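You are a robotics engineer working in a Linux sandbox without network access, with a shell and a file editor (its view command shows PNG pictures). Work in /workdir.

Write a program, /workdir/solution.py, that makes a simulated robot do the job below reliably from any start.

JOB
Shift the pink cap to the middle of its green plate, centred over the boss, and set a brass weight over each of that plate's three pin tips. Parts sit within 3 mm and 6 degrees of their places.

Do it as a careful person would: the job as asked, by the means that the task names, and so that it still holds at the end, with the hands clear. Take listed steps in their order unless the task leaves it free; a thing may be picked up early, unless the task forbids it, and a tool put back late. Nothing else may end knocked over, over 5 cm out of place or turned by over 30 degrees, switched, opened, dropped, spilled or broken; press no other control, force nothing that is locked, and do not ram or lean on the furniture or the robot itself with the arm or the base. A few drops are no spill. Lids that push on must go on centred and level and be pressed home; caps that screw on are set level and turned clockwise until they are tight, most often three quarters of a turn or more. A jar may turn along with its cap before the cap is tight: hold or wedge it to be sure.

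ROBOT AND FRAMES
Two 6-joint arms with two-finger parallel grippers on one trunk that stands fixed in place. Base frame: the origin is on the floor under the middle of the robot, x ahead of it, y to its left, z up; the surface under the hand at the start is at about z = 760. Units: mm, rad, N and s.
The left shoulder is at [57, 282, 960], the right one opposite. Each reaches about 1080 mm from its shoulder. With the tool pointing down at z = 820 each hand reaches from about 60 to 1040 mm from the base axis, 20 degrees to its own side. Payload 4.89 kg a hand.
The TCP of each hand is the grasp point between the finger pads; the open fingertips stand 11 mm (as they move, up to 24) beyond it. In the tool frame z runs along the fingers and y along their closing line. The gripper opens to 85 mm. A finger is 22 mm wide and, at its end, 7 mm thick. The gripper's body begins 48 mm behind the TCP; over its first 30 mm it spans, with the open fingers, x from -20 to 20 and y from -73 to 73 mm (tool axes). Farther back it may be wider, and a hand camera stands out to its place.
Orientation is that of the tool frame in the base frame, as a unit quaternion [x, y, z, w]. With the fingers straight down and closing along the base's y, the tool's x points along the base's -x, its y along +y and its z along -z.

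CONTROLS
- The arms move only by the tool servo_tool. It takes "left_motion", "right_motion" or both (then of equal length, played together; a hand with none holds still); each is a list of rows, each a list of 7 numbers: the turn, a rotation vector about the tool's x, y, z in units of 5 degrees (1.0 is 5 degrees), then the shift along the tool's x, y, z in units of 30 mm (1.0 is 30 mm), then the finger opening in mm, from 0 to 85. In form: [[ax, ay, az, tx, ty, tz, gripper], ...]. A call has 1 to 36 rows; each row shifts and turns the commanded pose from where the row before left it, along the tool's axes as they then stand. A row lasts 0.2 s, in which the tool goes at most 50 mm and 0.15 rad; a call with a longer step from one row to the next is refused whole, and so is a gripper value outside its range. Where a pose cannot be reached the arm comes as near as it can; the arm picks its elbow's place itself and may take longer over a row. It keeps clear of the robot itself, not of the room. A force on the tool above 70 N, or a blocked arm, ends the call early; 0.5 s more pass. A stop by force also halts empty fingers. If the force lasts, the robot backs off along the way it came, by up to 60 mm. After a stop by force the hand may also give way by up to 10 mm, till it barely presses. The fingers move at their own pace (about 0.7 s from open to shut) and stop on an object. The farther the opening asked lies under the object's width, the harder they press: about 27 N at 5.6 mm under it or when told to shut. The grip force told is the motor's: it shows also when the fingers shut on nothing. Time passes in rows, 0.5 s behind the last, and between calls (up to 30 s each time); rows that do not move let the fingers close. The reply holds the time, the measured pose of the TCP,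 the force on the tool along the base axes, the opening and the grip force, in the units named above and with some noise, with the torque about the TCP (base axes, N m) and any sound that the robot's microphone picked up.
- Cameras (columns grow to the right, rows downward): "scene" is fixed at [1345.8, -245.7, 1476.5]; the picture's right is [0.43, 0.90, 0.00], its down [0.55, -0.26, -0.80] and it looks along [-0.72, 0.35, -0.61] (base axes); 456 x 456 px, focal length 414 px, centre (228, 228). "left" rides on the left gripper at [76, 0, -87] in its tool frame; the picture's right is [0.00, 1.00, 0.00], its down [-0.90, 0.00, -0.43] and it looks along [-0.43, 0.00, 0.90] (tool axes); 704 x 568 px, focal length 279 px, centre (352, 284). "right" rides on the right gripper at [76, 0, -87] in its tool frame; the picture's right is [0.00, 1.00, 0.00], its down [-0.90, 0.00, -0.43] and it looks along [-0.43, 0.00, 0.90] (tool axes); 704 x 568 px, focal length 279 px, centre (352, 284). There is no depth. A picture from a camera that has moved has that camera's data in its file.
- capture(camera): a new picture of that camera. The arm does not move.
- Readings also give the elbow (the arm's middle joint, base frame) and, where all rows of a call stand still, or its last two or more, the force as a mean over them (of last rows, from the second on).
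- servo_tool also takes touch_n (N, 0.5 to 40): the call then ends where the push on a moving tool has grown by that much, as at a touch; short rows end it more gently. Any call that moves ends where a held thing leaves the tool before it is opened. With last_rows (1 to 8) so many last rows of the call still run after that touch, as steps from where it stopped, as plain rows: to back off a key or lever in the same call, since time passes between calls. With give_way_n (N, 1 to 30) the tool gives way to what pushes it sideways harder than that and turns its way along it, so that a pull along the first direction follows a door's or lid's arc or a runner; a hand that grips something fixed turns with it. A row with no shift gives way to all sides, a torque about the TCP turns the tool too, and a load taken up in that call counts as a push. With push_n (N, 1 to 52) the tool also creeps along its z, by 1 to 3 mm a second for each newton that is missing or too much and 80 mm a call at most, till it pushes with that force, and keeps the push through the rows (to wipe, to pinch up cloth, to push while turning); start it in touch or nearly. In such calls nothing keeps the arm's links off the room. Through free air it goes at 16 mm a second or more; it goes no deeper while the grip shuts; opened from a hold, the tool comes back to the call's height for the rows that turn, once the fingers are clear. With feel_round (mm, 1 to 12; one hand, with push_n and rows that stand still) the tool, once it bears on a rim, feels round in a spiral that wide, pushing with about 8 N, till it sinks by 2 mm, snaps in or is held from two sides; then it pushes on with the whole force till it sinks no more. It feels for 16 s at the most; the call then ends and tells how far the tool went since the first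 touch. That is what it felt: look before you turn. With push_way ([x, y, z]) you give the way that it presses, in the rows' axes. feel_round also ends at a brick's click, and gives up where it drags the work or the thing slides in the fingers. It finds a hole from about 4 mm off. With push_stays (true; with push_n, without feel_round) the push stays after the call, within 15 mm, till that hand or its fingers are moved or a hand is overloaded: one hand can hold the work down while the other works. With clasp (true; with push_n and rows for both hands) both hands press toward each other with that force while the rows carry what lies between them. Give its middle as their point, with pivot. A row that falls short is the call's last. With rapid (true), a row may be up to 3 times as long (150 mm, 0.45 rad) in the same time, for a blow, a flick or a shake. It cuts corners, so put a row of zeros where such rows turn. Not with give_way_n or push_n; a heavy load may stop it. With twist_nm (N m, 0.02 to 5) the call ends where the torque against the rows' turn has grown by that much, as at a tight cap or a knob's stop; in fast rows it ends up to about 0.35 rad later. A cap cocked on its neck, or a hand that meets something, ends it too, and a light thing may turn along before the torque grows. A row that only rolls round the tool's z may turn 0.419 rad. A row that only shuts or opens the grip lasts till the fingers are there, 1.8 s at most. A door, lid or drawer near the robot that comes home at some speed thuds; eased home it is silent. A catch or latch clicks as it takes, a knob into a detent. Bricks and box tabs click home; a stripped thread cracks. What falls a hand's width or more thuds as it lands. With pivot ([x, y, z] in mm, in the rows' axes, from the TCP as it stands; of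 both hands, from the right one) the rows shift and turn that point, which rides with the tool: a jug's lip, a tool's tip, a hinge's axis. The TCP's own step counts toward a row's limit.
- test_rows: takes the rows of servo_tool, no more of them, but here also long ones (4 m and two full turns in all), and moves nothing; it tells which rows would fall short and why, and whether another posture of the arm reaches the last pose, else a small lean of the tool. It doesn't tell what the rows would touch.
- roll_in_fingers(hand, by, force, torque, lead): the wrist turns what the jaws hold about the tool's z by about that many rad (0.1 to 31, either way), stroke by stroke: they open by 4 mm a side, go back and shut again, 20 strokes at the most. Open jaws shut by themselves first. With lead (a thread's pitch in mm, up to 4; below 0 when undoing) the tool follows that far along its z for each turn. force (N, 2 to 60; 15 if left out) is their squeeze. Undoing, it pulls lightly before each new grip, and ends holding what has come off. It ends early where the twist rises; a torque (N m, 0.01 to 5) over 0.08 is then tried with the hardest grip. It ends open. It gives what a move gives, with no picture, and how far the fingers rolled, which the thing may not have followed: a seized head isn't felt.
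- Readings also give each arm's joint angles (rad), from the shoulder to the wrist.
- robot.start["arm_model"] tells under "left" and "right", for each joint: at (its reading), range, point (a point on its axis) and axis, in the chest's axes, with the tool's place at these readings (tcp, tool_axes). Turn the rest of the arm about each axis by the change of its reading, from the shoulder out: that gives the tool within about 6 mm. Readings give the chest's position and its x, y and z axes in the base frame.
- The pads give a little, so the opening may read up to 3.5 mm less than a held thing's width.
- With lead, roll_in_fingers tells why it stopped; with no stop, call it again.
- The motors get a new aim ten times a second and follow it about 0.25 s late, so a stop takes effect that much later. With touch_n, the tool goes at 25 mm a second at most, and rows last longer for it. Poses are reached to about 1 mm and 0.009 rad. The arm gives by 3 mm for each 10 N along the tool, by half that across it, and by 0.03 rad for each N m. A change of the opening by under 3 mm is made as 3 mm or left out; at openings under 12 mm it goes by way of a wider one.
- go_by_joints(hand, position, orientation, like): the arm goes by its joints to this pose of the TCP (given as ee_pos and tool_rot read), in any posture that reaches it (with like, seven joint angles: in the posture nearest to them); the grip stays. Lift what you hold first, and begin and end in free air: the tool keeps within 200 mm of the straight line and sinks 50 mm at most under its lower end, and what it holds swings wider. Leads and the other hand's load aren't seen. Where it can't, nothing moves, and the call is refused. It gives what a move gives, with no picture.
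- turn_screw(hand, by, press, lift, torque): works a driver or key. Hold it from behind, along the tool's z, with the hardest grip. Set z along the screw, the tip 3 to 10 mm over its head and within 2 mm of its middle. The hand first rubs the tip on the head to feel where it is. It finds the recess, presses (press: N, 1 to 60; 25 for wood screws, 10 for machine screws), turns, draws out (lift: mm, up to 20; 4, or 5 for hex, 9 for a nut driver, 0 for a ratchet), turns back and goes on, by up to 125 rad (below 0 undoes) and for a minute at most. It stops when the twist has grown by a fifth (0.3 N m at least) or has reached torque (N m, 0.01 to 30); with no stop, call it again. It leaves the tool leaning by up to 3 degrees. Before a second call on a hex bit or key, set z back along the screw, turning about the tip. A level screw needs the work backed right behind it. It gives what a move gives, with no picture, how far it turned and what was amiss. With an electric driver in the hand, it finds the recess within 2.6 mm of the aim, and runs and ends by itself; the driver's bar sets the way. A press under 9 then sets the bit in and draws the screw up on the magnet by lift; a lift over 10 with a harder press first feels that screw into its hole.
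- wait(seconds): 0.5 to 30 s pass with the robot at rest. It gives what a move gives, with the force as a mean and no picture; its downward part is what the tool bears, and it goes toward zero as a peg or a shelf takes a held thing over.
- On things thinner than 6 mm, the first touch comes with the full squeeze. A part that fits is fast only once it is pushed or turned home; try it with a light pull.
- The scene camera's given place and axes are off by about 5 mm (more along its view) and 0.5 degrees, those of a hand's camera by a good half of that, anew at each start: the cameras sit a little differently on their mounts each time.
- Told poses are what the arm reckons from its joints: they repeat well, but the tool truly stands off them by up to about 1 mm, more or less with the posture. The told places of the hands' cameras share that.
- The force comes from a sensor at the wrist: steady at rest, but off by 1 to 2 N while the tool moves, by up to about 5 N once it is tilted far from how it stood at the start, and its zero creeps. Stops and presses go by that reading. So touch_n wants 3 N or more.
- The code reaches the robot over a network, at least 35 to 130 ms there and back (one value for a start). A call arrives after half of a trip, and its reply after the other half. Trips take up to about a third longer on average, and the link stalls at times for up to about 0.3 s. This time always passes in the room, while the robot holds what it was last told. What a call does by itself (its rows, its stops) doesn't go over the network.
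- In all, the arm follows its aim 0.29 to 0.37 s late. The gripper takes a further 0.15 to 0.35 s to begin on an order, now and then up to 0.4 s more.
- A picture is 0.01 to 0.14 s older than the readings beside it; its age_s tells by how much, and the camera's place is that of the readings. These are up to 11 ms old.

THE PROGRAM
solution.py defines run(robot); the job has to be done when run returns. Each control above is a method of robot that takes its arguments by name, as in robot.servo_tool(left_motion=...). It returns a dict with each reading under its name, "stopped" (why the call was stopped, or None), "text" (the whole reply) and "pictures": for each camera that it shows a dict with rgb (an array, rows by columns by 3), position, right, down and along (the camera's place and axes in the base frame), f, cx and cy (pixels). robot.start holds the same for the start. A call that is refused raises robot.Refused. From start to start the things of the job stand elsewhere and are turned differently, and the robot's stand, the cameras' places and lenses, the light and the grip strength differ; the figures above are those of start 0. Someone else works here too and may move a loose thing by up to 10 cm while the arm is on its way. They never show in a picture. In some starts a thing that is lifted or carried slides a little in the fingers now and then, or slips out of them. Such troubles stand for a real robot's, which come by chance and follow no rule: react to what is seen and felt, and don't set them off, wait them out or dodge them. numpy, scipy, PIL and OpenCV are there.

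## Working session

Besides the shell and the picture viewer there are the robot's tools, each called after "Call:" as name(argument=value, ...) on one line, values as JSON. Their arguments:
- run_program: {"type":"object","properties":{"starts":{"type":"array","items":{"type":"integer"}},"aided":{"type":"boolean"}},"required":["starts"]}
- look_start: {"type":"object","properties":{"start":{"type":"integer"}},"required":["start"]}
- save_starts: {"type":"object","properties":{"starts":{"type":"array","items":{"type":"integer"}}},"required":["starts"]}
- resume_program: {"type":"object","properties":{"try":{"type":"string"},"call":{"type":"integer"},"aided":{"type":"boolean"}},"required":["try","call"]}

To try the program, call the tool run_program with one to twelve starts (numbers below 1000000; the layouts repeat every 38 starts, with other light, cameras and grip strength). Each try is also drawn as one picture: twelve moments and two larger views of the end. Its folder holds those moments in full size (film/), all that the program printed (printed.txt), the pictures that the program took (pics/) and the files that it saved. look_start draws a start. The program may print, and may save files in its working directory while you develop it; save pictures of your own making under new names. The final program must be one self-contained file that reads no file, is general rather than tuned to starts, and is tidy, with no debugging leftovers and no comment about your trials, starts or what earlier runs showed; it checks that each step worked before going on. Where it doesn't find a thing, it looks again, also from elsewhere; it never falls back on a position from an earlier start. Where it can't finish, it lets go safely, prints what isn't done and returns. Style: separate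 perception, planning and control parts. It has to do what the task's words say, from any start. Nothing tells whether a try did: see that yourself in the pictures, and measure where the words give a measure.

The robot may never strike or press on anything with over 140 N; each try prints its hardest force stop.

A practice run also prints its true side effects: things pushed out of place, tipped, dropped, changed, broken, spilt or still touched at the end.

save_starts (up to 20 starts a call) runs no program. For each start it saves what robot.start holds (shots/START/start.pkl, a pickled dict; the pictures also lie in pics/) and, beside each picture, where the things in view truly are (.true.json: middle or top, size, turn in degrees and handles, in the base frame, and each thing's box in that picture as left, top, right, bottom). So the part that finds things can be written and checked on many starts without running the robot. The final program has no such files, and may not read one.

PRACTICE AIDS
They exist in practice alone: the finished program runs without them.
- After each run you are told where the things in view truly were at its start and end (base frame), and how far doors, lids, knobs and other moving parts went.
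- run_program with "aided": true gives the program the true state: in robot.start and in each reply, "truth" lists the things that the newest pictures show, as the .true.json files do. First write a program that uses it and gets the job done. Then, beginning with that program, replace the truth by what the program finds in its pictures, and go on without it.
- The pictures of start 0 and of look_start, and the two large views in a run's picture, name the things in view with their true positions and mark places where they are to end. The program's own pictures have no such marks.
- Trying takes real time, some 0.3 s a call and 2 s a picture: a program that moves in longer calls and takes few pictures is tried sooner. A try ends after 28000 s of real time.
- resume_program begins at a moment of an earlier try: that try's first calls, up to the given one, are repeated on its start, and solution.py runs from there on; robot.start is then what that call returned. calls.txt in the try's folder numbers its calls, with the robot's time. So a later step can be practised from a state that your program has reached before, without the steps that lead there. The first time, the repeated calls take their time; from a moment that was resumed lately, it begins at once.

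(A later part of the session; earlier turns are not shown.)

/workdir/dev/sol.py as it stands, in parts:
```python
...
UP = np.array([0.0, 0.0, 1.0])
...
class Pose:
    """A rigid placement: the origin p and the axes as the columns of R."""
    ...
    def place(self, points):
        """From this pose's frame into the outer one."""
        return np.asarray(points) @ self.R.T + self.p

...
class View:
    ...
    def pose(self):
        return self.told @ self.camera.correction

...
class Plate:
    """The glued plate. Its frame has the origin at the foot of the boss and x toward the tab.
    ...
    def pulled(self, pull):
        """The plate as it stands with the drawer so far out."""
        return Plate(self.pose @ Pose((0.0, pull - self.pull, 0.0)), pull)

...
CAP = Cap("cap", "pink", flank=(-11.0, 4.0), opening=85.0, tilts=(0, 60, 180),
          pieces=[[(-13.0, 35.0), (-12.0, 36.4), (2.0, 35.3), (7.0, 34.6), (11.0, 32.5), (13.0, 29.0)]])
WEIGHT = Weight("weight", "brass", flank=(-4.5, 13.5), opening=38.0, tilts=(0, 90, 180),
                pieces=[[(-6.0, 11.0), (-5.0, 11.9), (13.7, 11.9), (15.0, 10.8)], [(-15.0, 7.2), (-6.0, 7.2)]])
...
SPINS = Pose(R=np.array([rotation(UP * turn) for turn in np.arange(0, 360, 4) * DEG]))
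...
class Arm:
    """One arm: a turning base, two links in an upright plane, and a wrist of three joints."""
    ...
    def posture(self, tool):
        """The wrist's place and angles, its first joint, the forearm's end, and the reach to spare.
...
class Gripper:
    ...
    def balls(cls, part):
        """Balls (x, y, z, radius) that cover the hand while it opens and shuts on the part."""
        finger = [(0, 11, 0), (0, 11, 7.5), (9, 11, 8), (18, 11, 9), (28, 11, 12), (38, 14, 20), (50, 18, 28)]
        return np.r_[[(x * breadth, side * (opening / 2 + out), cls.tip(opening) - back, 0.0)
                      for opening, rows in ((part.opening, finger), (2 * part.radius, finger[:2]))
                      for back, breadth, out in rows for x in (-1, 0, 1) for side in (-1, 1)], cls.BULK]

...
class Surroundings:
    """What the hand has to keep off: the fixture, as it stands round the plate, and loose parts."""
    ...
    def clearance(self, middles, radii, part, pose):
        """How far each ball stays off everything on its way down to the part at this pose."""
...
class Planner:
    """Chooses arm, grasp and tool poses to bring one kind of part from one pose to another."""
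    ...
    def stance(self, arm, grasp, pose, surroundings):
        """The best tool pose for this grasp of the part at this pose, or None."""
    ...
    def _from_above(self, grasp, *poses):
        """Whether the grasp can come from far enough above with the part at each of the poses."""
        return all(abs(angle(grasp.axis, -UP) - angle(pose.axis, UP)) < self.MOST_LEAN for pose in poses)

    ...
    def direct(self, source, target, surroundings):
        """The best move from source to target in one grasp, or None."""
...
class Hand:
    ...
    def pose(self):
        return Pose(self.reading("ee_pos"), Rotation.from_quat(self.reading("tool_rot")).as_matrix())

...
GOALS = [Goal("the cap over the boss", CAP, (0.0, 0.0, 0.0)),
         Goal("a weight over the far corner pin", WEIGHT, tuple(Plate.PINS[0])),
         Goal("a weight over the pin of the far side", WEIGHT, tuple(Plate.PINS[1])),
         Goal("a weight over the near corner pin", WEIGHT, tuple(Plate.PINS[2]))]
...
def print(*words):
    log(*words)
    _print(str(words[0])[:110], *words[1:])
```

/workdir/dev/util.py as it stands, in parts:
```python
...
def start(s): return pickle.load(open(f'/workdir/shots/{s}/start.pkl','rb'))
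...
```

Call:
run_program(starts=[183,184,185,186,187,188,189,190,191,192,193,194])

```text
start 183: the program ran to its end; ended at 191 s after 93 calls; force stops 0; side effects: none; picture: runs/024_start183/film.png
truly, at the start (base frame, mm): pink cap middle [817.0, 195.0, 817.0], turned -5.0 degrees; brass weight middle [560.0, -103.0, 775.0], turned -45.0 degrees; brass weight middle [489.0, -95.0, 775.0], turned 3.0 degrees; brass weight middle [482.0, -10.0, 775.0], turned 35.0 degrees; sponge middle [560.0, -270.0, 776.0]; blank left-hand green plate middle [773.0, -61.0, 767.0], turned -88.0 degrees; bench scale tare button middle [701.0, -396.0, 779.0], slid to -0.0 (shut 0.0, open 2.0); sample cup middle [610.0, -460.0, 793.0], turned -90.0 degrees; bench scale middle [800.0, -325.0, 769.0], turned -90.0 degrees; batch card middle [565.0, 285.0, 760.0], its own corners [[508.0, 215.0, 760.0], [612.0, 207.0, 760.0], [623.0, 355.0, 760.0], [518.0, 362.0, 760.0]], 100% lying open; ink pad middle [565.0, 445.0, 768.0], turned -90.0 degrees; hex key middle [550.0, 115.0, 762.0], turned -65.0 degrees; rubber stamp middle [585.0, 560.0, 799.0], turned -85.0 degrees; glued left-hand green plate middle [917.0, 276.0, 805.0], turned -90.0 degrees; sample cup middle [650.0, -545.0, 793.0], turned -90.0 degrees
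truly, at the end (base frame, mm): pink cap middle [882.0, 273.0, 815.0], turned 4.0 degrees; brass weight middle [767.0, 180.0, 817.0], turned -11.0 degrees; brass weight middle [979.0, 298.0, 817.0], turned 44.0 degrees; brass weight middle [978.0, 180.0, 817.0], turned 65.0 degrees; scrap tin middle [535.0, -635.0, 785.0], turned -90.0 degrees; mixing stick middle [633.0, -650.0, 831.0], turned -90.0 degrees; rubber stamp middle [585.0, 560.0, 799.0], turned -85.0 degrees; ink pad middle [565.0, 445.0, 768.0], turned -90.0 degrees; stick pot middle [650.0, -650.0, 797.0], turned -90.0 degrees; sample cup middle [610.0, -460.0, 793.0], turned -90.0 degrees; sample cup middle [650.0, -545.0, 793.0], turned -90.0 degrees
truly, parts that move: bench scale tare button slides from 0 (shut) to 2 (open) mm: -0 at the start, -0 to -0 on the way, -0 at the end; short fixture drawer slides from 0 (shut) to 420 (open) mm: 0 at the start, 0 to 0 on the way, 0 at the end
Done: the cap and the three weights are in place.

start 184: the program ran to its end; ended at 201 s after 99 calls; force stops 0; side effects: none; picture: runs/024_start184/film.png
truly, at the start (base frame, mm): pink cap middle [822.0, 174.0, 816.0], turned -107.0 degrees; brass weight middle [420.0, 86.0, 775.0], turned -87.0 degrees; brass weight middle [490.0, -34.0, 775.0], turned 37.0 degrees; brass weight middle [534.0, -121.0, 775.0], turned -1.0 degrees; sponge middle [560.0, -270.0, 776.0]; ink pad middle [565.0, 445.0, 768.0], turned -90.0 degrees; batch card middle [565.0, 285.0, 760.0], its own corners [[508.0, 215.0, 760.0], [612.0, 207.0, 760.0], [623.0, 355.0, 760.0], [518.0, 362.0, 760.0]], 100% lying open; rubber stamp middle [585.0, 560.0, 799.0], turned -85.0 degrees; blank left-hand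 green plate middle [773.0, -61.0, 767.0], turned -88.0 degrees; bench scale tare button middle [701.0, -396.0, 779.0], slid to -0.0 (shut 0.0, open 2.0); bench scale middle [800.0, -325.0, 769.0], turned -90.0 degrees; sample cup middle [610.0, -460.0, 793.0], turned -90.0 degrees; hex key middle [550.0, 115.0, 762.0], turned -65.0 degrees; glue pump middle [867.0, -515.0, 934.0], slid to -0.0 (shut 0.0, open 13.0); sample cup middle [650.0, -545.0, 793.0], turned -90.0 degrees; glued left-hand green plate middle [917.0, 276.0, 805.0], turned -90.0 degrees
truly, at the end (base frame, mm): pink cap middle [881.0, 274.0, 815.0], turned -99.0 degrees; brass weight middle [978.0, 298.0, 817.0], turned -64.0 degrees; brass weight middle [978.0, 181.0, 817.0], turned 65.0 degrees; brass weight middle [767.0, 181.0, 817.0], turned 27.0 degrees; scrap tin middle [535.0, -635.0, 785.0], turned -90.0 degrees; mixing stick middle [633.0, -650.0, 831.0], turned -90.0 degrees; ink pad middle [565.0, 445.0, 768.0], turned -90.0 degrees; stick pot middle [650.0, -650.0, 797.0], turned -90.0 degrees; sample cup middle [610.0, -460.0, 793.0], turned -90.0 degrees; sample cup middle [650.0, -545.0, 793.0], turned -90.0 degrees
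truly, parts that move: bench scale tare button slides from 0 (shut) to 2 (open) mm: -0 at the start, -0 to -0 on the way, -0 at the end; glue pump slides from 0 (shut) to 13 (open) mm: -0 at the start, -0 to -0 on the way, -0 at the end; short fixture drawer slides from 0 (shut) to 420 (open) mm: -0 at the start, -0 to 0.4 on the way, 0.3 at the end
Done: the cap and the three weights are in place.

start 185: the program ran to its end; ended at 346 s after 159 calls; force stops 0; side effects: none; picture: runs/024_start185/film.png
truly, at the start (base frame, mm): pink cap middle [657.0, 149.0, 772.0], turned 133.0 degrees; brass weight middle [555.0, -198.0, 775.0], turned -12.0 degrees; brass weight middle [399.0, -123.0, 775.0], turned 100.0 degrees; brass weight middle [453.0, -33.0, 775.0], turned -72.0 degrees; ink pad middle [565.0, 345.0, 768.0], turned -90.0 degrees; sponge middle [560.0, -370.0, 776.0]; batch card middle [565.0, 185.0, 760.0], its own corners [[508.0, 115.0, 760.0], [612.0, 107.0, 760.0], [623.0, 255.0, 760.0], [518.0, 262.0, 760.0]], 100% lying open; rubber stamp middle [585.0, 460.0, 799.0], turned -85.0 degrees; bench scale tare button middle [701.0, -496.0, 779.0], slid to -0.0 (shut 0.0, open 2.0); bench scale middle [800.0, -425.0, 769.0], turned -90.0 degrees; blank left-hand green plate middle [773.0, -161.0, 767.0], turned -88.0 degrees; sample cup middle [610.0, -560.0, 793.0], turned -90.0 degrees; glue pump middle [867.0, -615.0, 934.0], slid to -0.0 (shut 0.0, open 13.0); hex key middle [550.0, 15.0, 762.0], turned -65.0 degrees; glued left-hand green plate middle [917.0, 176.0, 805.0], turned -90.0 degrees; sample cup middle [650.0, -645.0, 793.0], turned -90.0 degrees
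truly, at the end (base frame, mm): pink cap middle [881.0, 172.0, 815.0], turned -13.0 degrees; brass weight middle [979.0, 198.0, 817.0], turned 21.0 degrees; brass weight middle [767.0, 80.0, 817.0], turned 122.0 degrees; brass weight middle [978.0, 81.0, 817.0], turned -43.0 degrees; scrap tin middle [535.0, -735.0, 785.0], turned -90.0 degrees; sample cup middle [610.0, -560.0, 793.0], turned -90.0 degrees; mixing stick middle [633.0, -750.0, 831.0], turned -90.0 degrees; rubber stamp middle [585.0, 460.0, 799.0], turned -85.0 degrees; sample cup middle [650.0, -645.0, 793.0], turned -90.0 degrees; stick pot middle [650.0, -750.0, 797.0], turned -90.0 degrees; sponge middle [560.0, -370.0, 776.0]
truly, parts that move: bench scale tare button slides from 0 (shut) to 2 (open) mm: -0 at the start, -0 to -0 on the way, -0 at the end; glue pump slides from 0 (shut) to 13 (open) mm: -0 at the start, -0 to -0 on the way, -0 at the end; short fixture drawer slides from 0 (shut) to 420 (open) mm: 0 at the start, 0 to 0 on the way, 0 at the end
Done: the cap and the three weights are in place.

start 186: the program ran to its end; ended at 329 s after 135 calls; force stops 0; side effects: none; picture: runs/024_start186/film.png
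truly, at the start (base frame, mm): pink cap middle [757.0, 238.0, 772.0], turned 59.0 degrees; brass weight middle [555.0, 48.0, 775.0], turned -31.0 degrees; brass weight middle [671.0, -152.0, 775.0], turned -60.0 degrees; brass weight middle [614.0, -117.0, 775.0], turned 125.0 degrees; sponge middle [660.0, -270.0, 776.0]; ink pad middle [665.0, 445.0, 768.0], turned -90.0 degrees; rubber stamp middle [685.0, 560.0, 799.0], turned -85.0 degrees; batch card middle [665.0, 285.0, 760.0], its own corners [[608.0, 215.0, 760.0], [712.0, 207.0, 760.0], [723.0, 355.0, 760.0], [618.0, 362.0, 760.0]], 100% lying open; sample cup middle [710.0, -460.0, 793.0], turned -90.0 degrees; bench scale tare button middle [801.0, -396.0, 779.0], slid to -0.0 (shut 0.0, open 2.0); blank left-hand green plate middle [873.0, -61.0, 767.0], turned -88.0 degrees; bench scale middle [900.0, -325.0, 769.0], turned -90.0 degrees; hex key middle [650.0, 115.0, 762.0], turned -65.0 degrees
truly, at the end (base frame, mm): pink cap middle [981.0, 274.0, 815.0], turned 57.0 degrees; brass weight middle [1078.0, 180.0, 817.0], turned -11.0 degrees; brass weight middle [1078.0, 298.0, 817.0], turned -18.0 degrees; brass weight middle [867.0, 180.0, 817.0], turned -105.0 degrees; scrap tin middle [635.0, -635.0, 785.0], turned -90.0 degrees
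truly, parts that move: bench scale tare button slides from 0 (shut) to 2 (open) mm: -0 at the start, -0 to -0 on the way, -0 at the end; short fixture drawer slides from 0 (shut) to 420 (open) mm: 0 at the start, 0 to 0 on the way, 0 at the end
Trouble: the weight is no longer where it was seen.
Done: the cap and the three weights are in place.

start 187: the program ran to its end; ended at 223 s after 108 calls; force stops 0; side effects: none; picture: runs/024_start187/film.png
truly, at the start (base frame, mm): pink cap middle [929.0, 160.0, 815.0], turned -164.0 degrees; brass weight middle [602.0, -150.0, 775.0], turned 86.0 degrees; brass weight middle [541.0, -98.0, 775.0], turned -23.0 degrees; brass weight middle [461.0, -153.0, 775.0], turned -177.0 degrees; sponge middle [610.0, -370.0, 776.0]; bench scale tare button middle [751.0, -496.0, 779.0], slid to -0.0 (shut 0.0, open 2.0); sample cup middle [660.0, -560.0, 793.0], turned -90.0 degrees; batch card middle [615.0, 185.0, 760.0], its own corners [[557.0, 115.0, 760.0], [662.0, 108.0, 760.0], [673.0, 255.0, 760.0], [568.0, 262.0, 760.0]], 100% lying open; bench scale middle [850.0, -425.0, 769.0], turned -90.0 degrees; blank left-hand green plate middle [823.0, -161.0, 767.0], turned -88.0 degrees; ink pad middle [615.0, 345.0, 768.0], turned -90.0 degrees; hex key middle [600.0, 15.0, 762.0], turned -65.0 degrees; sample cup middle [700.0, -645.0, 793.0], turned -90.0 degrees; glue pump middle [918.0, -615.0, 934.0], slid to -0.0 (shut 0.0, open 13.0); rubber stamp middle [635.0, 460.0, 799.0], turned -85.0 degrees
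truly, at the end (base frame, mm): pink cap middle [931.0, 174.0, 815.0], turned -160.0 degrees; brass weight middle [1028.0, 198.0, 817.0], turned 126.0 degrees; brass weight middle [1028.0, 80.0, 817.0], turned 13.0 degrees; brass weight middle [816.0, 81.0, 817.0], turned -146.0 degrees; scrap tin middle [585.0, -735.0, 785.0], turned -90.0 degrees; sample cup middle [660.0, -560.0, 793.0], turned -90.0 degrees; rubber stamp middle [635.0, 460.0, 799.0], turned -85.0 degrees; mixing stick middle [683.0, -750.0, 831.0], turned -90.0 degrees
truly, parts that move: bench scale tare button slides from 0 (shut) to 2 (open) mm: -0 at the start, -0 to -0 on the way, -0 at the end; glue pump slides from 0 (shut) to 13 (open) mm: -0 at the start, -0 to -0 on the way, -0 at the end; short fixture drawer slides from 0 (shut) to 420 (open) mm: 0 at the start, 0 to 0 on the way, 0 at the end
Trouble: stopped in row 7 (left hand): the held thing left the tool; the commanded pose is now the measured on
Done: the cap and the three weights are in place.

start 188: the program ran to its end; ended at 321 s after 139 calls; force stops 0; side effects: none; picture: runs/024_start188/film.png
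truly, at the start (base frame, mm): pink cap middle [797.0, 42.0, 773.0], turned -1.0 degrees; brass weight middle [499.0, -102.0, 775.0], turned 113.0 degrees; brass weight middle [421.0, -58.0, 775.0], turned 108.0 degrees; brass weight middle [403.0, 24.0, 775.0], turned -86.0 degrees; sponge middle [560.0, -320.0, 776.0]; batch card middle [565.0, 235.0, 760.0], its own corners [[507.0, 165.0, 760.0], [612.0, 158.0, 760.0], [623.0, 305.0, 760.0], [518.0, 312.0, 760.0]], 100% lying open; ink pad middle [565.0, 395.0, 768.0], turned -90.0 degrees; blank left-hand green plate middle [773.0, -111.0, 767.0], turned -88.0 degrees; hex key middle [550.0, 65.0, 762.0], turned -65.0 degrees; rubber stamp middle [585.0, 510.0, 799.0], turned -85.0 degrees; bench scale tare button middle [701.0, -446.0, 779.0], slid to -0.0 (shut 0.0, open 2.0); sample cup middle [610.0, -510.0, 793.0], turned -90.0 degrees; bench scale middle [800.0, -375.0, 769.0], turned -90.0 degrees
truly, at the end (base frame, mm): pink cap middle [882.0, 224.0, 815.0], turned 167.0 degrees; brass weight middle [979.0, 131.0, 817.0], turned 141.0 degrees; brass weight middle [766.0, 131.0, 817.0], turned 136.0 degrees; brass weight middle [978.0, 248.0, 817.0], turned -54.0 degrees; scrap tin middle [535.0, -685.0, 785.0], turned -90.0 degrees; mixing stick middle [633.0, -700.0, 831.0], turned -90.0 degrees; rubber stamp middle [585.0, 510.0, 799.0], turned -85.0 degrees; sample cup middle [610.0, -510.0, 793.0], turned -90.0 degrees; sample cup middle [650.0, -595.0, 793.0], turned -90.0 degrees; stick pot middle [650.0, -700.0, 797.0], turned -90.0 degrees; ink pad middle [565.0, 395.0, 768.0], turned -90.0 degrees
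truly, parts that move: bench scale tare button slides from 0 (shut) to 2 (open) mm: -0 at the start, -0 to -0 on the way, -0 at the end; short fixture drawer slides from 0 (shut) to 420 (open) mm: 0 at the start, 0 to 0.3 on the way, 0.2 at the end
Trouble: the cap is no longer where it was seen.
Done: the cap and the three weights are in place.

start 189: the program ran to its end; ended at 410 s after 171 calls; force stops 0; side effects: none; picture: runs/024_start189/film.png
truly, at the start (base frame, mm): pink cap middle [813.0, -5.0, 773.0], turned -50.0 degrees; brass weight middle [557.0, -99.0, 775.0], turned 61.0 degrees; brass weight middle [530.0, -192.0, 775.0], turned 9.0 degrees; brass weight middle [470.0, -114.0, 775.0], turned -42.0 degrees; sponge middle [560.0, -370.0, 776.0]; sample cup middle [610.0, -560.0, 793.0], turned -90.0 degrees; bench scale tare button middle [701.0, -496.0, 779.0], slid to -0.0 (shut 0.0, open 2.0); batch card middle [565.0, 185.0, 760.0], its own corners [[507.0, 115.0, 760.0], [612.0, 108.0, 760.0], [623.0, 255.0, 760.0], [518.0, 262.0, 760.0]], 100% lying open; hex key middle [550.0, 15.0, 762.0], turned -65.0 degrees; bench scale middle [800.0, -425.0, 769.0], turned -90.0 degrees; blank left-hand green plate middle [773.0, -161.0, 767.0], turned -88.0 degrees; ink pad middle [565.0, 345.0, 768.0], turned -90.0 degrees; sample cup middle [650.0, -645.0, 793.0], turned -90.0 degrees; rubber stamp middle [585.0, 460.0, 799.0], turned -85.0 degrees; glue pump middle [868.0, -615.0, 934.0], slid to -0.0 (shut 0.0, open 13.0)
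truly, at the end (base frame, mm): pink cap middle [882.0, 173.0, 815.0], turned -14.0 degrees; brass weight middle [977.0, 81.0, 817.0], turned 92.0 degrees; brass weight middle [766.0, 81.0, 817.0], turned 30.0 degrees; brass weight middle [979.0, 198.0, 817.0], turned -6.0 degrees; scrap tin middle [535.0, -735.0, 785.0], turned -90.0 degrees; sample cup middle [610.0, -560.0, 793.0], turned -90.0 degrees; mixing stick middle [633.0, -750.0, 831.0], turned -90.0 degrees; sample cup middle [650.0, -645.0, 793.0], turned -90.0 degrees; stick pot middle [650.0, -750.0, 797.0], turned -90.0 degrees; sponge middle [560.0, -370.0, 776.0]
truly, parts that move: bench scale tare button slides from 0 (shut) to 2 (open) mm: -0 at the start, -0 to -0 on the way, -0 at the end; glue pump slides from 0 (shut) to 13 (open) mm: -0 at the start, -0 to -0 on the way, -0 at the end; short fixture drawer slides from 0 (shut) to 420 (open) mm: 0 at the start, 0 to 0.1 on the way, 0.1 at the end
Trouble: the cap is no longer where it was seen.
Done: the cap and the three weights are in place.

start 190: the program ran to its end; ended at 205 s after 99 calls; force stops 0; side effects: none; picture: runs/024_start190/film.png
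truly, at the start (base frame, mm): pink cap middle [881.0, 155.0, 817.0], turned -122.0 degrees; brass weight middle [495.0, -73.0, 775.0], turned 57.0 degrees; brass weight middle [646.0, -151.0, 775.0], turned -170.0 degrees; brass weight middle [559.0, 4.0, 775.0], turned 143.0 degrees; sponge middle [660.0, -320.0, 776.0]; ink pad middle [665.0, 395.0, 768.0], turned -90.0 degrees; batch card middle [665.0, 235.0, 760.0], its own corners [[608.0, 165.0, 760.0], [712.0, 157.0, 760.0], [723.0, 305.0, 760.0], [618.0, 312.0, 760.0]], 100% lying open; hex key middle [650.0, 65.0, 762.0], turned -65.0 degrees; rubber stamp middle [685.0, 510.0, 799.0], turned -85.0 degrees; sample cup middle [710.0, -510.0, 793.0], turned -90.0 degrees
truly, at the end (base frame, mm): pink cap middle [981.0, 224.0, 815.0], turned -118.0 degrees; brass weight middle [866.0, 131.0, 817.0], turned 85.0 degrees; brass weight middle [1078.0, 248.0, 817.0], turned -122.0 degrees; brass weight middle [1079.0, 131.0, 817.0], turned 175.0 degrees; scrap tin middle [635.0, -685.0, 785.0], turned -90.0 degrees
truly, parts that move: short fixture drawer slides from 0 (shut) to 420 (open) mm: 0 at the start, 0 to 0 on the way, 0 at the end
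Done: the cap and the three weights are in place.

start 191: the program ran to its end; ended at 248 s after 105 calls; force stops 0; side effects: none; picture: runs/024_start191/film.png
truly, at the start (base frame, mm): pink cap middle [789.0, 224.0, 817.0], turned -162.0 degrees; brass weight middle [523.0, -94.0, 775.0], turned -66.0 degrees; brass weight middle [497.0, 29.0, 775.0], turned -144.0 degrees; brass weight middle [548.0, -27.0, 775.0], turned -146.0 degrees; rubber stamp middle [585.0, 560.0, 799.0], turned -85.0 degrees; sponge middle [560.0, -270.0, 776.0]; ink pad middle [565.0, 445.0, 768.0], turned -90.0 degrees; batch card middle [565.0, 285.0, 760.0], its own corners [[507.0, 215.0, 760.0], [612.0, 208.0, 760.0], [623.0, 355.0, 760.0], [518.0, 362.0, 760.0]], 100% lying open; glued left-hand green plate middle [916.0, 277.0, 805.0], turned -90.0 degrees; short fixture drawer middle [891.0, 405.0, 750.0], slid to 0.0 (shut 0.0, open 420.0); bench scale tare button middle [701.0, -396.0, 779.0], slid to -0.0 (shut 0.0, open 2.0); sample cup middle [610.0, -460.0, 793.0], turned -90.0 degrees; blank left-hand green plate middle [773.0, -61.0, 767.0], turned -88.0 degrees; hex key middle [550.0, 115.0, 762.0], turned -65.0 degrees; bench scale middle [800.0, -325.0, 769.0], turned -90.0 degrees
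truly, at the end (base frame, mm): pink cap middle [882.0, 273.0, 815.0], turned -138.0 degrees; brass weight middle [978.0, 182.0, 817.0], turned -39.0 degrees; brass weight middle [767.0, 181.0, 817.0], turned 0.0 degrees; brass weight middle [978.0, 298.0, 817.0], turned -113.0 degrees; scrap tin middle [535.0, -635.0, 785.0], turned -90.0 degrees; mixing stick middle [633.0, -650.0, 831.0], turned -90.0 degrees; rubber stamp middle [585.0, 560.0, 799.0], turned -85.0 degrees; ink pad middle [565.0, 445.0, 768.0], turned -90.0 degrees; stick pot middle [650.0, -650.0, 797.0], turned -90.0 degrees; sample cup middle [610.0, -460.0, 793.0], turned -90.0 degrees; sample cup middle [650.0, -545.0, 793.0], turned -90.0 degrees
truly, parts that move: short fixture drawer slides from 0 (shut) to 420 (open) mm: 0 at the start, 0 to 0.3 on the way, 0 at the end; bench scale tare button slides from 0 (shut) to 2 (open) mm: -0 at the start, -0 to -0 on the way, -0 at the end
Trouble: the weight is no longer where it was seen.
Done: the cap and the three weights are in place.

start 192: the program ran to its end; ended at 320 s after 159 calls; force stops 0; side effects: none; picture: runs/024_start192/film.png
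truly, at the start (base frame, mm): pink cap middle [872.0, 162.0, 817.0], turned -11.0 degrees; brass weight middle [632.0, -104.0, 775.0], turned 151.0 degrees; brass weight middle [573.0, -212.0, 775.0], turned -113.0 degrees; brass weight middle [653.0, -205.0, 775.0], turned -23.0 degrees; batch card middle [665.0, 185.0, 760.0], its own corners [[608.0, 115.0, 760.0], [712.0, 107.0, 760.0], [723.0, 255.0, 760.0], [618.0, 262.0, 760.0]], 100% lying open; sponge middle [660.0, -370.0, 776.0]; hex key middle [650.0, 15.0, 762.0], turned -65.0 degrees; ink pad middle [665.0, 345.0, 768.0], turned -90.0 degrees; sample cup middle [710.0, -560.0, 793.0], turned -90.0 degrees
truly, at the end (base frame, mm): pink cap middle [981.0, 174.0, 815.0], turned 5.0 degrees; brass weight middle [1078.0, 80.0, 817.0], turned -173.0 degrees; brass weight middle [866.0, 81.0, 817.0], turned -78.0 degrees; brass weight middle [1078.0, 198.0, 817.0], turned 39.0 degrees; scrap tin middle [635.0, -735.0, 785.0], turned -90.0 degrees
truly, parts that move: short fixture drawer slides from 0 (shut) to 420 (open) mm: 0 at the start, 0 to 0 on the way, 0 at the end; bench scale tare button slides from 0 (shut) to 2 (open) mm: -0 at the start, -0 to -0 on the way, -0 at the end
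Trouble: the weight is no longer where it was seen.
Trouble: stopped in row 6 (left hand): the held thing left the tool; the commanded pose is now the measured on
Trouble: stopped in row 5 (left hand): the held thing left the tool; the commanded pose is now the measured on
Trouble: stopped in row 7 (left hand): the held thing left the tool; the commanded pose is now the measured on
Trouble: stopped in row 9 (left hand): the held thing left the tool; the commanded pose is now the measured on
Done: the cap and the three weights are in place.

start 193: the program ran to its end; ended at 258 s after 122 calls; force stops 0; side effects: none; picture: runs/024_start193/film.png
truly, at the start (base frame, mm): pink cap middle [828.0, 228.0, 817.0], turned -92.0 degrees; brass weight middle [568.0, -80.0, 775.0], turned 177.0 degrees; brass weight middle [566.0, -16.0, 775.0], turned 122.0 degrees; brass weight middle [559.0, -128.0, 775.0], turned -115.0 degrees; batch card middle [615.0, 285.0, 760.0], its own corners [[558.0, 215.0, 760.0], [662.0, 207.0, 760.0], [673.0, 355.0, 760.0], [568.0, 362.0, 760.0]], 100% lying open; sponge middle [610.0, -270.0, 776.0]; ink pad middle [615.0, 445.0, 768.0], turned -90.0 degrees; hex key middle [600.0, 115.0, 762.0], turned -65.0 degrees; rubber stamp middle [635.0, 560.0, 799.0], turned -85.0 degrees; sample cup middle [660.0, -460.0, 793.0], turned -90.0 degrees; glued left-hand green plate middle [967.0, 276.0, 805.0], turned -90.0 degrees; bench scale tare button middle [751.0, -396.0, 779.0], slid to -0.0 (shut 0.0, open 2.0); blank left-hand green plate middle [823.0, -61.0, 767.0], turned -88.0 degrees
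truly, at the end (base frame, mm): pink cap middle [932.0, 274.0, 815.0], turned -80.0 degrees; brass weight middle [1028.0, 298.0, 817.0], turned -149.0 degrees; brass weight middle [1028.0, 180.0, 817.0], turned 126.0 degrees; brass weight middle [817.0, 181.0, 817.0], turned -88.0 degrees; scrap tin middle [585.0, -635.0, 785.0], turned -90.0 degrees; rubber stamp middle [635.0, 560.0, 799.0], turned -85.0 degrees; mixing stick middle [683.0, -650.0, 831.0], turned -90.0 degrees; ink pad middle [615.0, 445.0, 768.0], turned -90.0 degrees
truly, parts that move: bench scale tare button slides from 0 (shut) to 2 (open) mm: -0 at the start, -0 to -0 on the way, -0 at the end; short fixture drawer slides from 0 (shut) to 420 (open) mm: 0 at the start, 0 to 0 on the way, 0 at the end
Trouble: stopped in row 5 (left hand): the held thing left the tool; the commanded pose is now the measured on
Trouble: stopped in row 6 (left hand): the held thing left the tool; the commanded pose is now the measured on
Done: the cap and the three weights are in place.

start 194: the program ran to its end; ended at 1297 s after 620 calls; force stops 0; side effects: none; picture: runs/024_start194/film.png
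truly, at the start (base frame, mm): pink cap middle [921.0, 164.0, 817.0], turned 55.0 degrees; brass weight middle [690.0, -122.0, 775.0], turned -71.0 degrees; brass weight middle [634.0, -124.0, 775.0], turned -59.0 degrees; brass weight middle [584.0, -67.0, 775.0], turned -69.0 degrees; ink pad middle [715.0, 295.0, 768.0], turned -90.0 degrees; batch card middle [715.0, 135.0, 760.0], its own corners [[658.0, 65.0, 760.0], [762.0, 57.0, 760.0], [773.0, 205.0, 760.0], [668.0, 212.0, 760.0]], 100% lying open; hex key middle [700.0, -35.0, 762.0], turned -65.0 degrees; rubber stamp middle [735.0, 410.0, 799.0], turned -85.0 degrees; sponge middle [710.0, -420.0, 776.0]; blank left-hand green plate middle [923.0, -211.0, 767.0], turned -88.0 degrees
truly, at the end (base frame, mm): pink cap middle [1032.0, 124.0, 815.0], turned 71.0 degrees; brass weight middle [917.0, 30.0, 817.0], turned -74.0 degrees; brass weight middle [1128.0, 148.0, 817.0], turned 63.0 degrees; brass weight middle [584.0, -67.0, 775.0], turned -69.0 degrees
truly, parts that move: short fixture drawer slides from 0 (shut) to 420 (open) mm: 0 at the start, 0 to 158.8 on the way, 0 at the end; bench scale tare button slides from 0 (shut) to 2 (open) mm: -0 at the start, -0 to -0 on the way, -0 at the end
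Trouble: the weight is no longer where it was seen.
There is no weight that can be taken.
There is no weight that can be taken.
There is no weight that can be taken.
There is no weight that can be taken.
No hand reaches far enough to set a weight over the far corner pin.
No hand reaches far enough to set a weight over the far corner pin.
Not done: a weight over the far corner pin.
```

```bash
cd /workdir/runs; grep -vE "^neighbour|^slid" 024_start194/log.txt | cut -c1-170 | head -40; echo; grep -E "cap|calib" 024_start185/log.txt | grep -v neigh| cut -c1-170
```

```text
calibrated left 4 [1031.95  125.37  802.76] 851 [1.61 0.32 6.66]
inspect cap [874.83 150.9  760.  ] [922.27 166.01 816.  ] [920.3  165.44 817.47] [-0.06 -0.01  1.  ] 0.85
move left 7.34 [1031.95  125.37  815.76] [-0.  0.  1.] pick [919.08 165.86 828.94] [ 0.48 -0.37 -0.8 ] [ 0.59 -0.53  0.6 ] put [ 0.52 -0.23 -0.82] [ 0.75 -0.33  0.57]
pick cap [ 0.26  0.41 -1.49] held [-7.94  0.97 12.11] planned [-5.92  0.48  9.89] 73.3 31.4
put cap True [ 0.34 -0.   -0.87] slack 33.28
audit the cap over the boss [0.86 0.78 0.02] 0.9
drawer 160.0 [ -0.12 157.87  -0.46] None [5.2, -5.6, 0.4]
drawer seen 157.87 159.17
inspect weight [ 691.16 -123.36  776.  ] [ 689.81 -121.6   780.  ] [ 690.7  -121.08  775.59] [-0.  0.  1.] 1.06
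move left 0.69 [512.07 215.21 775.  ] [0. 0. 1.] pick [ 690.03 -119.92  792.78] [ 0.13 -0.22 -0.97] [ 0.48 -0.84  0.26] put [ 0.21 -0.15 -0.97] [ 0.78 -0.57  0.26]
Trouble: the weight is no longer where it was seen.
inspect weight [ 690.7  -121.08  775.59] [ 633.88 -122.22  780.  ] [ 634.53 -122.18  775.39] [ 0. -0.  1.] 1.02
move left 0.69 [512.07 215.21 775.  ] [0. 0. 1.] pick [ 635.03 -123.42  792.58] [-0.1   0.24 -0.97] [ 0.36 -0.9  -0.26] put [-0.19  0.18 -0.97] [ 0.69 -0.67 -0.26]
pick weight [-0.83  1.01  0.08] held [ 2.55  0.86 16.55] planned [ 4.37 -0.39 16.63] 23.7 30.7
put weight True [ 0.31 -0.39  0.21] slack 365.48
inspect weight [512.07 215.21 775.  ] [514.2 214.1 784. ] [514.1  213.06 775.61] [-0.  0.  1.] 1.05
move left 0.6 [511.98 145.21 775.  ] [0. 0. 1.] pick [516.44 210.8  792.28] [-0.19  0.18 -0.97] [ 0.69 -0.67 -0.26] put [-0.16  0.2  -0.97] [ 0.59 -0.76 -0.26]
pick weight [-0.83  0.56  0.01] held [ 0.53  0.93 17.  ] planned [ 2.12 -0.17 16.7 ] 23.7 31.6
put weight True [ 0.34  0.38 -0.02] slack 330.02
inspect weight [511.98 145.21 775.  ] [514.13 143.61 784.  ] [514.1  143.86 775.6 ] [0. 0. 1.] 1.06
move left 0.6 [512.07 215.21 775.  ] [0. 0. 1.] pick [516.11 141.29 792.28] [-0.16  0.2  -0.97] [ 0.59 -0.76 -0.26] put [-0.19  0.18 -0.97] [ 0.69 -0.67 -0.26]
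pick weight [-0.86  0.64 -0.01] held [ 0.57  1.02 17.02] planned [ 2.16 -0.29 16.68] 23.7 31.5
put weight True [-0.41  0.08  0.08] slack 363.08
inspect weight [512.07 215.21 775.  ] [513.72 214.98 784.  ] [513.52 214.08 775.65] [0. 0. 1.] 1.06
move left 0.6 [511.98 145.21 775.  ] [0. 0. 1.] pick [515.87 211.81 792.33] [-0.19  0.18 -0.97] [ 0.69 -0.67 -0.26] put [-0.16  0.2  -0.97] [ 0.59 -0.76 -0.26]
pick weight [-0.94  0.22  0.02] held [-0.58  0.9  17.5 ] planned [ 1.97 -0.49 16.74] 23.7 31.1
put weight True [0.3  0.04 0.06] slack 330.82
inspect weight [511.98 145.21 775.  ] [514.81 144.4  780.  ] [513.67 143.79 775.36] [ 0. -0.  1.] 1.08
move left 0.6 [512.07 215.21 775.  ] [0. 0. 1.] pick [515.68 141.22 792.04] [-0.16  0.2  -0.97] [ 0.59 -0.76 -0.26] put [-0.19  0.18 -0.97] [ 0.69 -0.67 -0.26]
pick weight [-1.01  0.6   0.02] held [ 1.16  0.92 17.03] planned [ 2.22 -0.43 16.67] 23.7 30.8
put weight True [ 0.35 -0.19  0.67] slack 362.21
inspect weight [512.07 215.21 775.  ] [514.13 214.32 784.  ] [513.9  213.33 775.65] [0. 0. 1.] 1.06
move left 0.6 [511.98 145.21 775.  ] [0. 0. 1.] pick [516.25 211.07 792.33] [-0.19  0.18 -0.97] [ 0.69 -0.67 -0.26] put [-0.16  0.2  -0.97] [ 0.59 -0.76 -0.26]
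pick weight [-0.67  0.49  0.01] held [ 0.56  0.99 17.21] planned [ 1.96 -0.12 16.74] 23.7 31.2
put weight True [-0.12  0.84 -0.21] slack 329.63
inspect weight [511.98 145.21 775.  ] [514.84 145.27 780.  ] [513.74 144.62 775.4 ] [0. 0. 1.] 1.1
move left 0.6 [512.07 215.21 775.  ] [0. 0. 1.] pick [515.75 142.05 792.07] [-0.16  0.2  -0.97] [ 0.59 -0.76 -0.26] put [-0.19  0.18 -0.97] [ 0.69 -0.67 -0.26]
pick weight [-0.9   0.9  -0.01] held [ 0.52  0.99 16.85] planned [ 2.38 -0.16 16.63] 23.7 31.3
put weight True [ 0.58 -0.47 -0.13] slack 362.72
inspect weight [512.07 215.21 775.  ] [514.75 214.21 784.  ] [514.5  213.07 775.56] [ 0. -0.  1.] 1.03

calibrated left 4 [882.53 174.29 801.82] 664 [ 2.47 -1.35 -7.87]
inspect cap [662.81 150.24 768.  ] [657.38 149.09 780.  ] [657.71 149.19 773.57] [-0.15  0.03 -0.99] 0.96
pick cap [ 1.56  0.1  -1.75] held [ 2.    1.56 10.52] planned [ 3.81 -0.4   8.98] 73.6 26.3
put cap True [-0.23 -0.85 -0.37] slack 218.92
inspect cap [412.55 178.15 797.52] [421.  173.2 772. ] [418.72 175.33 772.61] [-0.  0.  1.] 0.84
pick cap [ 0.71  0.35 -0.25] held [-0.04  0.03  9.29] planned [-0.21  0.76  9.23] 72.3 25.8
put cap True [ 0.8  -0.55 -1.94] slack 62.36
audit the cap over the boss [ 1.16 -1.8   0.16] 0.75
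audit the cap over the boss [ 0.5  -1.78 -0.24] 0.81
inspect cap [882.53 174.29 814.82] [882.93 171.88 816.  ] [883.07 172.47 814.88] [-0. -0.  1.] 0.82
pick cap [ 0.35  0.45 -0.55] held [-0.73 -0.88 10.8 ] planned [0.02 0.57 9.23] 72.0 26.1
put cap True [-0.1  -0.54 -2.54] slack 62.09
audit the cap over the boss [ 0.67 -2.17  0.04] 0.73
audit the cap over the boss [-0.28 -1.88 -0.25] 0.87
inspect cap [882.53 174.29 814.82] [882.24 171.78 816.  ] [882.52 172.42 814.8 ] [-0. -0.  1.] 0.83
pick cap [ 0.11  0.61 -0.36] held [-1.93 -0.37 10.17] planned [0.31 0.54 9.23] 72.0 23.8
put cap True [-0.31 -0.21 -2.06] slack 62.85
audit the cap over the boss [ 0.47 -1.86  0.06] 0.74
audit the cap over the boss [ 0.48 -1.85  0.14] 0.78
audit the cap over the boss [-0.34 -1.55 -0.09] 0.79
audit the cap over the boss [-0.22 -2.01 -0.  ] 0.69
Done: the cap and the three weights are in place.
```

```bash
cd /workdir/dev; cat > t27.py <<'EOF'
from util import *
def d(T): return (round(np.degrees(np.arctan2(T.R[1,0],T.R[0,0]))),round(np.degrees(np.arcsin(T.R[2,0]))))
for s,b in ((194%38,(1031.95,125.37,802.76)),(24,(1031.5,224,802))):
  st=start(s); arms=[Arm(st,h) for h in ('left','right')]; P=Planner(WEIGHT,arms)
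  for g in GOALS[1:3]:
    for pull in (0,80,100,120,140,150,159):
        pl=Plate(Pose(b)).pulled(pull); tg=pl.pose@Pose(g.place+UP*15); S=Surroundings(pl,[(CAP,pl.pose@Pose(UP*13))])
        ok=[(a.side[0],d(x.tool),round(a.posture(x.tool).slack),round(a.posture(x.tool).joint[2])) for gr in P.grasps if P._from_above(gr.tool,tg) for a in arms for x in [P.stance(a,gr.tool,tg,S)] if x]
        m=ok and P.direct(Pose((634,-122,775)),tg,S)
        print(s,g.name[14:24],pull,len(ok),sorted(set(ok),key=lambda o:-o[2])[:3],m and (round(m.cost,1),d(m.pick),d(m.put),m.arm.posture(m.put).slack.round()))
EOF
python t27.py; grep neighbour ../runs/024_start194/log.txt | awk '$NF>0.5' | sed -n 1,12p
```

```text
4 the far co 0 0 [] []
4 the far co 80 0 [] []
4 the far co 100 0 [] []
4 the far co 120 0 [] []
4 the far co 140 0 [] []
4 the far co 150 1 [('l', (172, -55), 3, 894)] None
4 the far co 159 5 [('l', (172, -55), 5, 894), ('l', (172, -55), 4, 896), ('l', (172, -55), 3, 898)] None
4 the pin of 0 0 [] []
4 the pin of 80 0 [] []
4 the pin of 100 0 [] []
4 the pin of 120 0 [] []
4 the pin of 140 3 [('l', (16, 55), 4, 894), ('l', (16, 55), 3, 896), ('l', (16, 55), 2, 898)] (np.float64(10.0), (-72, 55), (16, 55), np.float64(4.0))
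4 the pin of 150 0 [] []
4 the pin of 159 0 [] []
24 the far co 0 0 [] []
24 the far co 80 38 [('l', (-20, 55), 10, 894), ('l', (172, -55), 9, 894), ('l', (-20, 55), 9, 895)] (np.float64(7.1), (-76, 55), (-20, 55), np.float64(5.0))
24 the far co 100 63 [('l', (-20, 55), 13, 894), ('l', (172, -55), 13, 894), ('l', (-20, 55), 12, 896)] (np.float64(6.6), (-76, 55), (-20, 55), np.float64(9.0))
24 the far co 120 88 [('l', (172, -55), 17, 894), ('l', (-20, 55), 16, 894), ('l', (172, -55), 16, 895)] (np.float64(5.7), (-68, 50), (-16, 50), np.float64(5.0))
24 the far co 140 106 [('l', (-16, 55), 20, 894), ('l', (172, -55), 20, 894), ('l', (172, -55), 19, 896)] (np.float64(5.3), (-68, 50), (-16, 50), np.float64(8.0))
24 the far co 150 115 [('l', (172, -55), 22, 894), ('l', (172, -55), 21, 896), ('l', (-16, 55), 21, 894)] (np.float64(5.2), (-68, 50), (-16, 50), np.float64(9.0))
24 the far co 159 83 [('l', (172, -55), 23, 894), ('l', (172, -55), 22, 896), ('l', (172, -55), 21, 897)] (np.float64(6.6), (-108, -45), (176, -45), np.float64(2.0))
24 the pin of 0 73 [('l', (-20, 55), 16, 894), ('l', (-20, 55), 15, 891), ('l', (160, -55), 15, 896)] (np.float64(5.8), (-68, 50), (-16, 50), np.float64(5.0))
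24 the pin of 80 27 [('l', (176, -45), 9, 943), ('l', (176, -45), 8, 945), ('l', (16, 50), 7, 917)] (np.float64(7.8), (-68, 50), (16, 50), np.float64(4.0))
24 the pin of 100 28 [('l', (-176, -45), 8, 943), ('l', (20, 55), 8, 894), ('l', (-176, -45), 7, 944)] (np.float64(8.0), (-76, 55), (20, 55), np.float64(4.0))
24 the pin of 120 35 [('l', (20, 55), 11, 894), ('l', (20, 55), 10, 895), ('l', (20, 55), 9, 897)] (np.float64(7.6), (-76, 55), (20, 55), np.float64(7.0))
24 the pin of 140 38 [('l', (20, 50), 9, 914), ('l', (20, 50), 9, 917), ('l', (20, 50), 8, 916)] (np.float64(6.8), (-68, 50), (20, 50), np.float64(3.0))
24 the pin of 150 39 [('l', (20, 50), 10, 914), ('l', (20, 50), 10, 917), ('l', (20, 50), 9, 912)] (np.float64(6.7), (-68, 50), (20, 50), np.float64(4.0))
24 the pin of 159 25 [('l', (24, 55), 9, 894), ('l', (24, 55), 8, 896), ('l', (24, 55), 7, 899)] (np.float64(7.9), (-76, 55), (24, 55), np.float64(5.0))
neighbour weight [ 688.94 -124.72  776.  ] 371.1 [ 689.67 -121.14  774.99] 0.68
neighbour weight [ 632.21 -125.74  776.  ] 409.61 [ 633.72 -122.24  775.  ] 0.67
neighbour weight [581.5  -68.37 776.  ] 411.64 [584.01 -65.42 774.99] 0.67
neighbour weight [ 633.99 -122.17  780.  ] 56.73 [ 634.72 -122.15  775.4 ] 1.03
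neighbour weight [581.01 -67.01 776.  ] 122.29 [584.47 -65.54 774.99] 0.71
neighbour weight [634.82 -76.42 780.  ] 45.77 [633.1  -75.87 775.24] 1.03
neighbour weight [608.71 -53.95 812.  ] 72.95 [584.32 -65.55 775.  ] 0.73
neighbour weight [608.5 -53.9 812. ] 32.85 [584.14 -65.42 775.01] 0.72
neighbour weight [633.16 -76.73 780.  ] 49.44 [633.49 -76.27 775.52] 1.09
neighbour weight [632.73 -76.63 780.  ] 49.16 [633.42 -76.17 775.6 ] 1.07
neighbour weight [513.96 146.18 780.  ] 252.28 [513.12 145.13 775.07] 0.7
neighbour weight [583.96 -65.91 780.  ] 50.37 [584.49 -65.77 775.27] 1.12
```

```bash
cd /workdir/dev; grep -E "^move|^put|drawer" ../runs/014_start4/log.txt | cut -c1-220; cat > t28.py <<'EOF'
from util import *
import sol
st=start(4); arms=[Arm(st,h) for h in ('left','right')]; P=Planner(WEIGHT,arms); b=(1031.5,124,802)
for g,pulls in ((GOALS[1],(120,140,160)),(GOALS[2],(0,60,100,140,160))):
  for pull in pulls:
    pl=Plate(Pose(b)).pulled(pull); tg=pl.pose@Pose(g.place+UP*15); S=Surroundings(pl,[(CAP,pl.pose@Pose(UP*13))]+([(WEIGHT,pl.pose@Pose(GOALS[1].place+UP*15))] if g is GOALS[2] else []))
    for a in arms:
      rows=[]
      for gr in P.grasps:
        if not P._from_above(gr.tool,tg): continue
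        T=tg@SPINS@gr.tool; p=a.posture(T); 
        for k in np.flatnonzero((p.slack>2)&(abs(p.angles[2])<2.95)):
            t=Pose(T.p[k],T.R[k]); mid=np.r_[t.place(P.balls[:,:3]),[p.wrist[k],p.joint[k],p.forearm[k]]]; r=np.r_[P.balls[:,3],62,62,65]
            c=S.clearance(mid,r,WEIGHT,tg); n=len(P.balls)
            rows.append((round(np.degrees(np.arctan2(t.R[1,0],t.R[0,0]))),round(np.degrees(np.arcsin(t.R[2,0]))),p.slack[k],p.joint[k][2],c[r==0].min(),c[:n][r[:n]>0].min(),*c[n:],gr.cost))
      if not rows: continue
      R=np.array(rows); ok=R[(R[:,4]>2.5)&(R[:,5]>8)]
      print(g.name[14:24],pull,a.side,len(R),len(ok))
      for lean in (45,50,55,60,65,70,-45,-50,-55,-60,-65):
          q=ok[ok[:,1]==lean]
          if len(q): print('   ',q[np.argmax(np.minimum(q[:,2],q[:,6:9].min(1)+10))].round(0),len(q))
EOF
python t28.py
```

```text
the far co 140 left 45 0
the far co 160 left 347 8
    [-24.  55.   2. 898.   9.  12.  85.  32. -34.   4.] 3
    [172. -55.   5. 894.   8.   8.  84.  25.  20.   4.] 5
the pin of 60 left 798 65
    [-20.  50.   2. 916.   8.  20.  99.  50. -33.   3.] 5
    [-20.  55.   2. 891.   4.  11.  80.  25. -36.   1.] 33
    [-24.  60.   3. 875.   6.  18.  67.   9. -53.   4.] 8
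    [-24.  65.   5. 851.   3.   9.  68. -15. -58.   4.] 1
    [160. -50.   2. 916.   8.  10.  99.  50. -33.   3.] 5
    [160. -55.   5. 900.  12.   8.  88.  34. -37.   5.] 13
the pin of 100 left 1824 236
    [-16.  45.   3. 940.   9.  33.  95.  72. -27.   4.] 3
    [-24.  50.   3. 926.  12.  27.  66.  60. -41.   5.] 69
    [-32.  55.   5. 899.   5.  23.  32.  33. -58.   4.] 67
    [-32.  60.   4. 876.   4.  16.  27.  10. -53.   3.] 31
    [-28.  65.   6. 853.   3.   9.  36. -13. -61.   4.] 2
    [156. -50.   3. 926.  12.  14.  66.  60. -41.   5.] 37
    [148. -55.   4. 900.   6.   8.  32.  34. -58.   4.] 27
the pin of 140 left 2646 395
    [-16.  45.   3. 946.  12.  38.  57.  61. -21.   5.] 36
    [-32.  50.   3. 924.   6.  30.  28.   8. -29.   4.] 101
    [ 16.  55.   4. 894.   8.   9.  82.  25.  13.   4.] 103
    [-32.  60.   4. 879.   6.  18.  -5.  -3. -22.   4.] 35
    [-28.  65.   9. 853.   3.   9.  -4. -13. -24.   4.] 4
    [164. -45.   3. 946.  12.  10.  57.  61. -21.   5.] 24
    [148. -50.   3. 924.   6.  18.  28.   8. -29.   4.] 59
    [148. -55.   7. 902.   6.   8.  12.   1. -22.   4.] 33
the pin of 160 left 2968 464
    [-20.  45.   2. 948.  12.  38.  51.  32. -19.   5.] 69
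    [ 16.  50.   3. 917.   9.  21. 100.  48. -10.   4.] 113
    [-32.  55.   2. 905.  10.  21.  14. -14. -13.   4.] 105
    [-28.  60.  13. 876.   4.  16.  -7. -11. -11.   3.] 37
    [-24.  65.  15. 853.   3.   9.  -9. -13. -19.   4.] 4
    [160. -45.   2. 948.  12.  10.  51.  32. -19.   5.] 34
    [148. -50.   4. 925.   6.  18.  28. -10. -11.   4.] 66
    [148. -55.   2. 905.  10.  11.  14. -14. -13.   4.] 35
```

```bash
cd /workdir/dev; cat > t29.py <<'EOF'
from util import *
st=start(4); a=Arm(st,'left'); P=Planner(WEIGHT,[a]); b=(1031.5,124,802)
for g,pulls in ((GOALS[1],(160,180,200,220,240)),(GOALS[2],(100,120,140,160,180,200))):
  for pull in pulls:
    pl=Plate(Pose(b)).pulled(pull); tg=pl.pose@Pose(g.place+UP*15); S=Surroundings(pl,[(CAP,pl.pose@Pose(UP*13))]+([(WEIGHT,pl.pose@Pose(GOALS[1].place+UP*15))] if g is GOALS[2] else []))
    rows=[]
    for gr in P.grasps:
        if not P._from_above(gr.tool,tg): continue
        T=tg@SPINS@gr.tool; p=a.posture(T); 
        for k in np.flatnonzero((p.slack>0)&(abs(p.angles[2])<2.95)):
            t=Pose(T.p[k],T.R[k]); mid=np.r_[t.place(P.balls[:,:3]),[p.wrist[k],p.joint[k],p.forearm[k]]]; r=np.r_[P.balls[:,3],62,62,65]
            c=S.clearance(mid,r,WEIGHT,tg); n=len(P.balls)
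            rows.append((round(np.degrees(np.arctan2(t.R[1,0],t.R[0,0]))),round(np.degrees(np.arcsin(t.R[2,0]))),p.slack[k],p.joint[k][2],c[r==0].min(),c[:n][r[:n]>0].min(),*c[n:],gr.cost,*p.forearm[k][:2]))
    R=np.array(rows); ok=R[(R[:,4]>2.5)&(R[:,5]>8)&(R[:,6:9].min(1)>0)]
    print(g.name[14:24],pull,len(R),len(ok))
    for q in (ok[ok[:,1]>0],ok[ok[:,1]<0],ok[(ok[:,1]>0)&(ok[:,8]>8)]):
          if len(q): print('   ',q[np.argmax(q[:,2])].round(0),len(q))
EOF
python t29.py; grep -c . ../runs/024_start194/log.txt; grep -E "^move|^put|drawer|round|audit" ../runs/024_start194/log.txt | grep -v " 775. " | tail -22 | cut -c1-200; ls ../runs/024_start194/pics | sed -n 20,40p | tr '\n' ' '
```

```text
the far co 160 579 12
    [172. -55.   5. 894.   8.   8.  84.  25.  20.   4. 868. 372.] 12
the far co 180 1153 49
    [172. -55.   9. 894.   8.   8.  84.  25.   1.   4. 864. 391.] 49
the far co 200 1700 38
    [180. -55.   9. 894.   8.   8.  84.  25.  11.   4. 864. 381.] 38
the far co 220 2152 41
    [-176.  -55.   10.  894.    8.    8.   84.   25.    6.    4.  864.  386.] 41
the far co 240 2612 22
    [ 16.  55.   0. 894.   8.  23.  90.  25.  25.   4. 872. 363.] 1
    [-172.  -55.   10.  894.    8.    8.   84.   25.    1.    4.  864.  391.] 21
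    [ 16.  55.   0. 894.   8.  23.  90.  25.  25.   4. 872. 363.] 1
the pin of 100 2102 0
the pin of 120 2526 0
the pin of 140 2928 7
    [ 16.  55.   4. 894.   8.   9.  82.  25.  13.   4. 870. 379.] 7
    [ 16.  55.   4. 894.   8.   9.  82.  25.  13.   4. 870. 379.] 7
the pin of 160 3286 2
    [ 20.  55.   1. 894.   8.   9.  82.  25.   8.   4. 872. 384.] 2
the pin of 180 3587 0
the pin of 200 3845 0
212
put weight True [-0.09 -0.24 -0.24] slack 329.95
put weight True [ 0.18 -0.28  0.68] slack 364.08
put weight True [ 0.17 -0.11  0.48] slack 330.43
put weight True [-0.09  0.09  0.22] slack 363.22
put weight True [-0.    0.39  0.19] slack 467.2
drawer 140.0 [ -0.42 -19.5    0.54] None [0.1, 4.1, 2.6]
drawer seen 139.67 139.53
move left 10.23 [1129.06  288.68  817.76] [-0.  0.  1.] pick [512.09 163.87 793.68] [ 0.03 -0.82 -0.57] [ 0.02 -0.57  0.82] put [ 0.79  0.22 -0.57] [0.55 0.16 0.82]
put weight True [ 0.2  -0.36  0.48] slack 4.76
drawer 0.0 [  -0.2  -139.36    0.74] None [2.0, 5.3, -0.4]
drawer seen 0.17 -0.15
audit the cap over the boss [ 0.57  0.32 -0.3 ] 0.92
audit a weight over the pin of the far side [ 0.02 -0.22  0.4 ] 0.95
drawer 160.0 [ -0.12 158.57  -0.56] None [-3.9, -6.2, 5.6]
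drawer seen 158.57 158.94
drawer 0.0 [  -0.22 -158.77   -0.76] None [-0.6, 4.3, 0.4]
drawer seen 0.17 -0.27
move left 1.43 [917.04  32.42 817.76] [-0.  0.  1.] pick [631.64 -74.47 796.55] [ 0.17 -0.19 -0.97] [ 0.65 -0.72  0.26] put [ 0.19 -0.18 -0.97] [ 0.69 -0.67  0.26]
put weight True [-0.31  0.77 -1.77] slack 37.73
audit the cap over the boss [0.64 0.56 0.08] 0.9
audit a weight over the pin of the far side [ 0.23 -0.22  0.32] 0.68
audit a weight over the near corner pin [ 0.5   0.19 -0.  ] 0.87
019_left.png 022_left.json 022_left.png 025_left.json 025_left.png 030_left.json 030_left.png 038_left.json 038_left.png 040_left.json 040_left.png 056_left.json 056_left.png 059_left.json 059_left.png 061_left.json 061_left.png 064_left.json 064_left.png 066_left.json 066_left.png 
```

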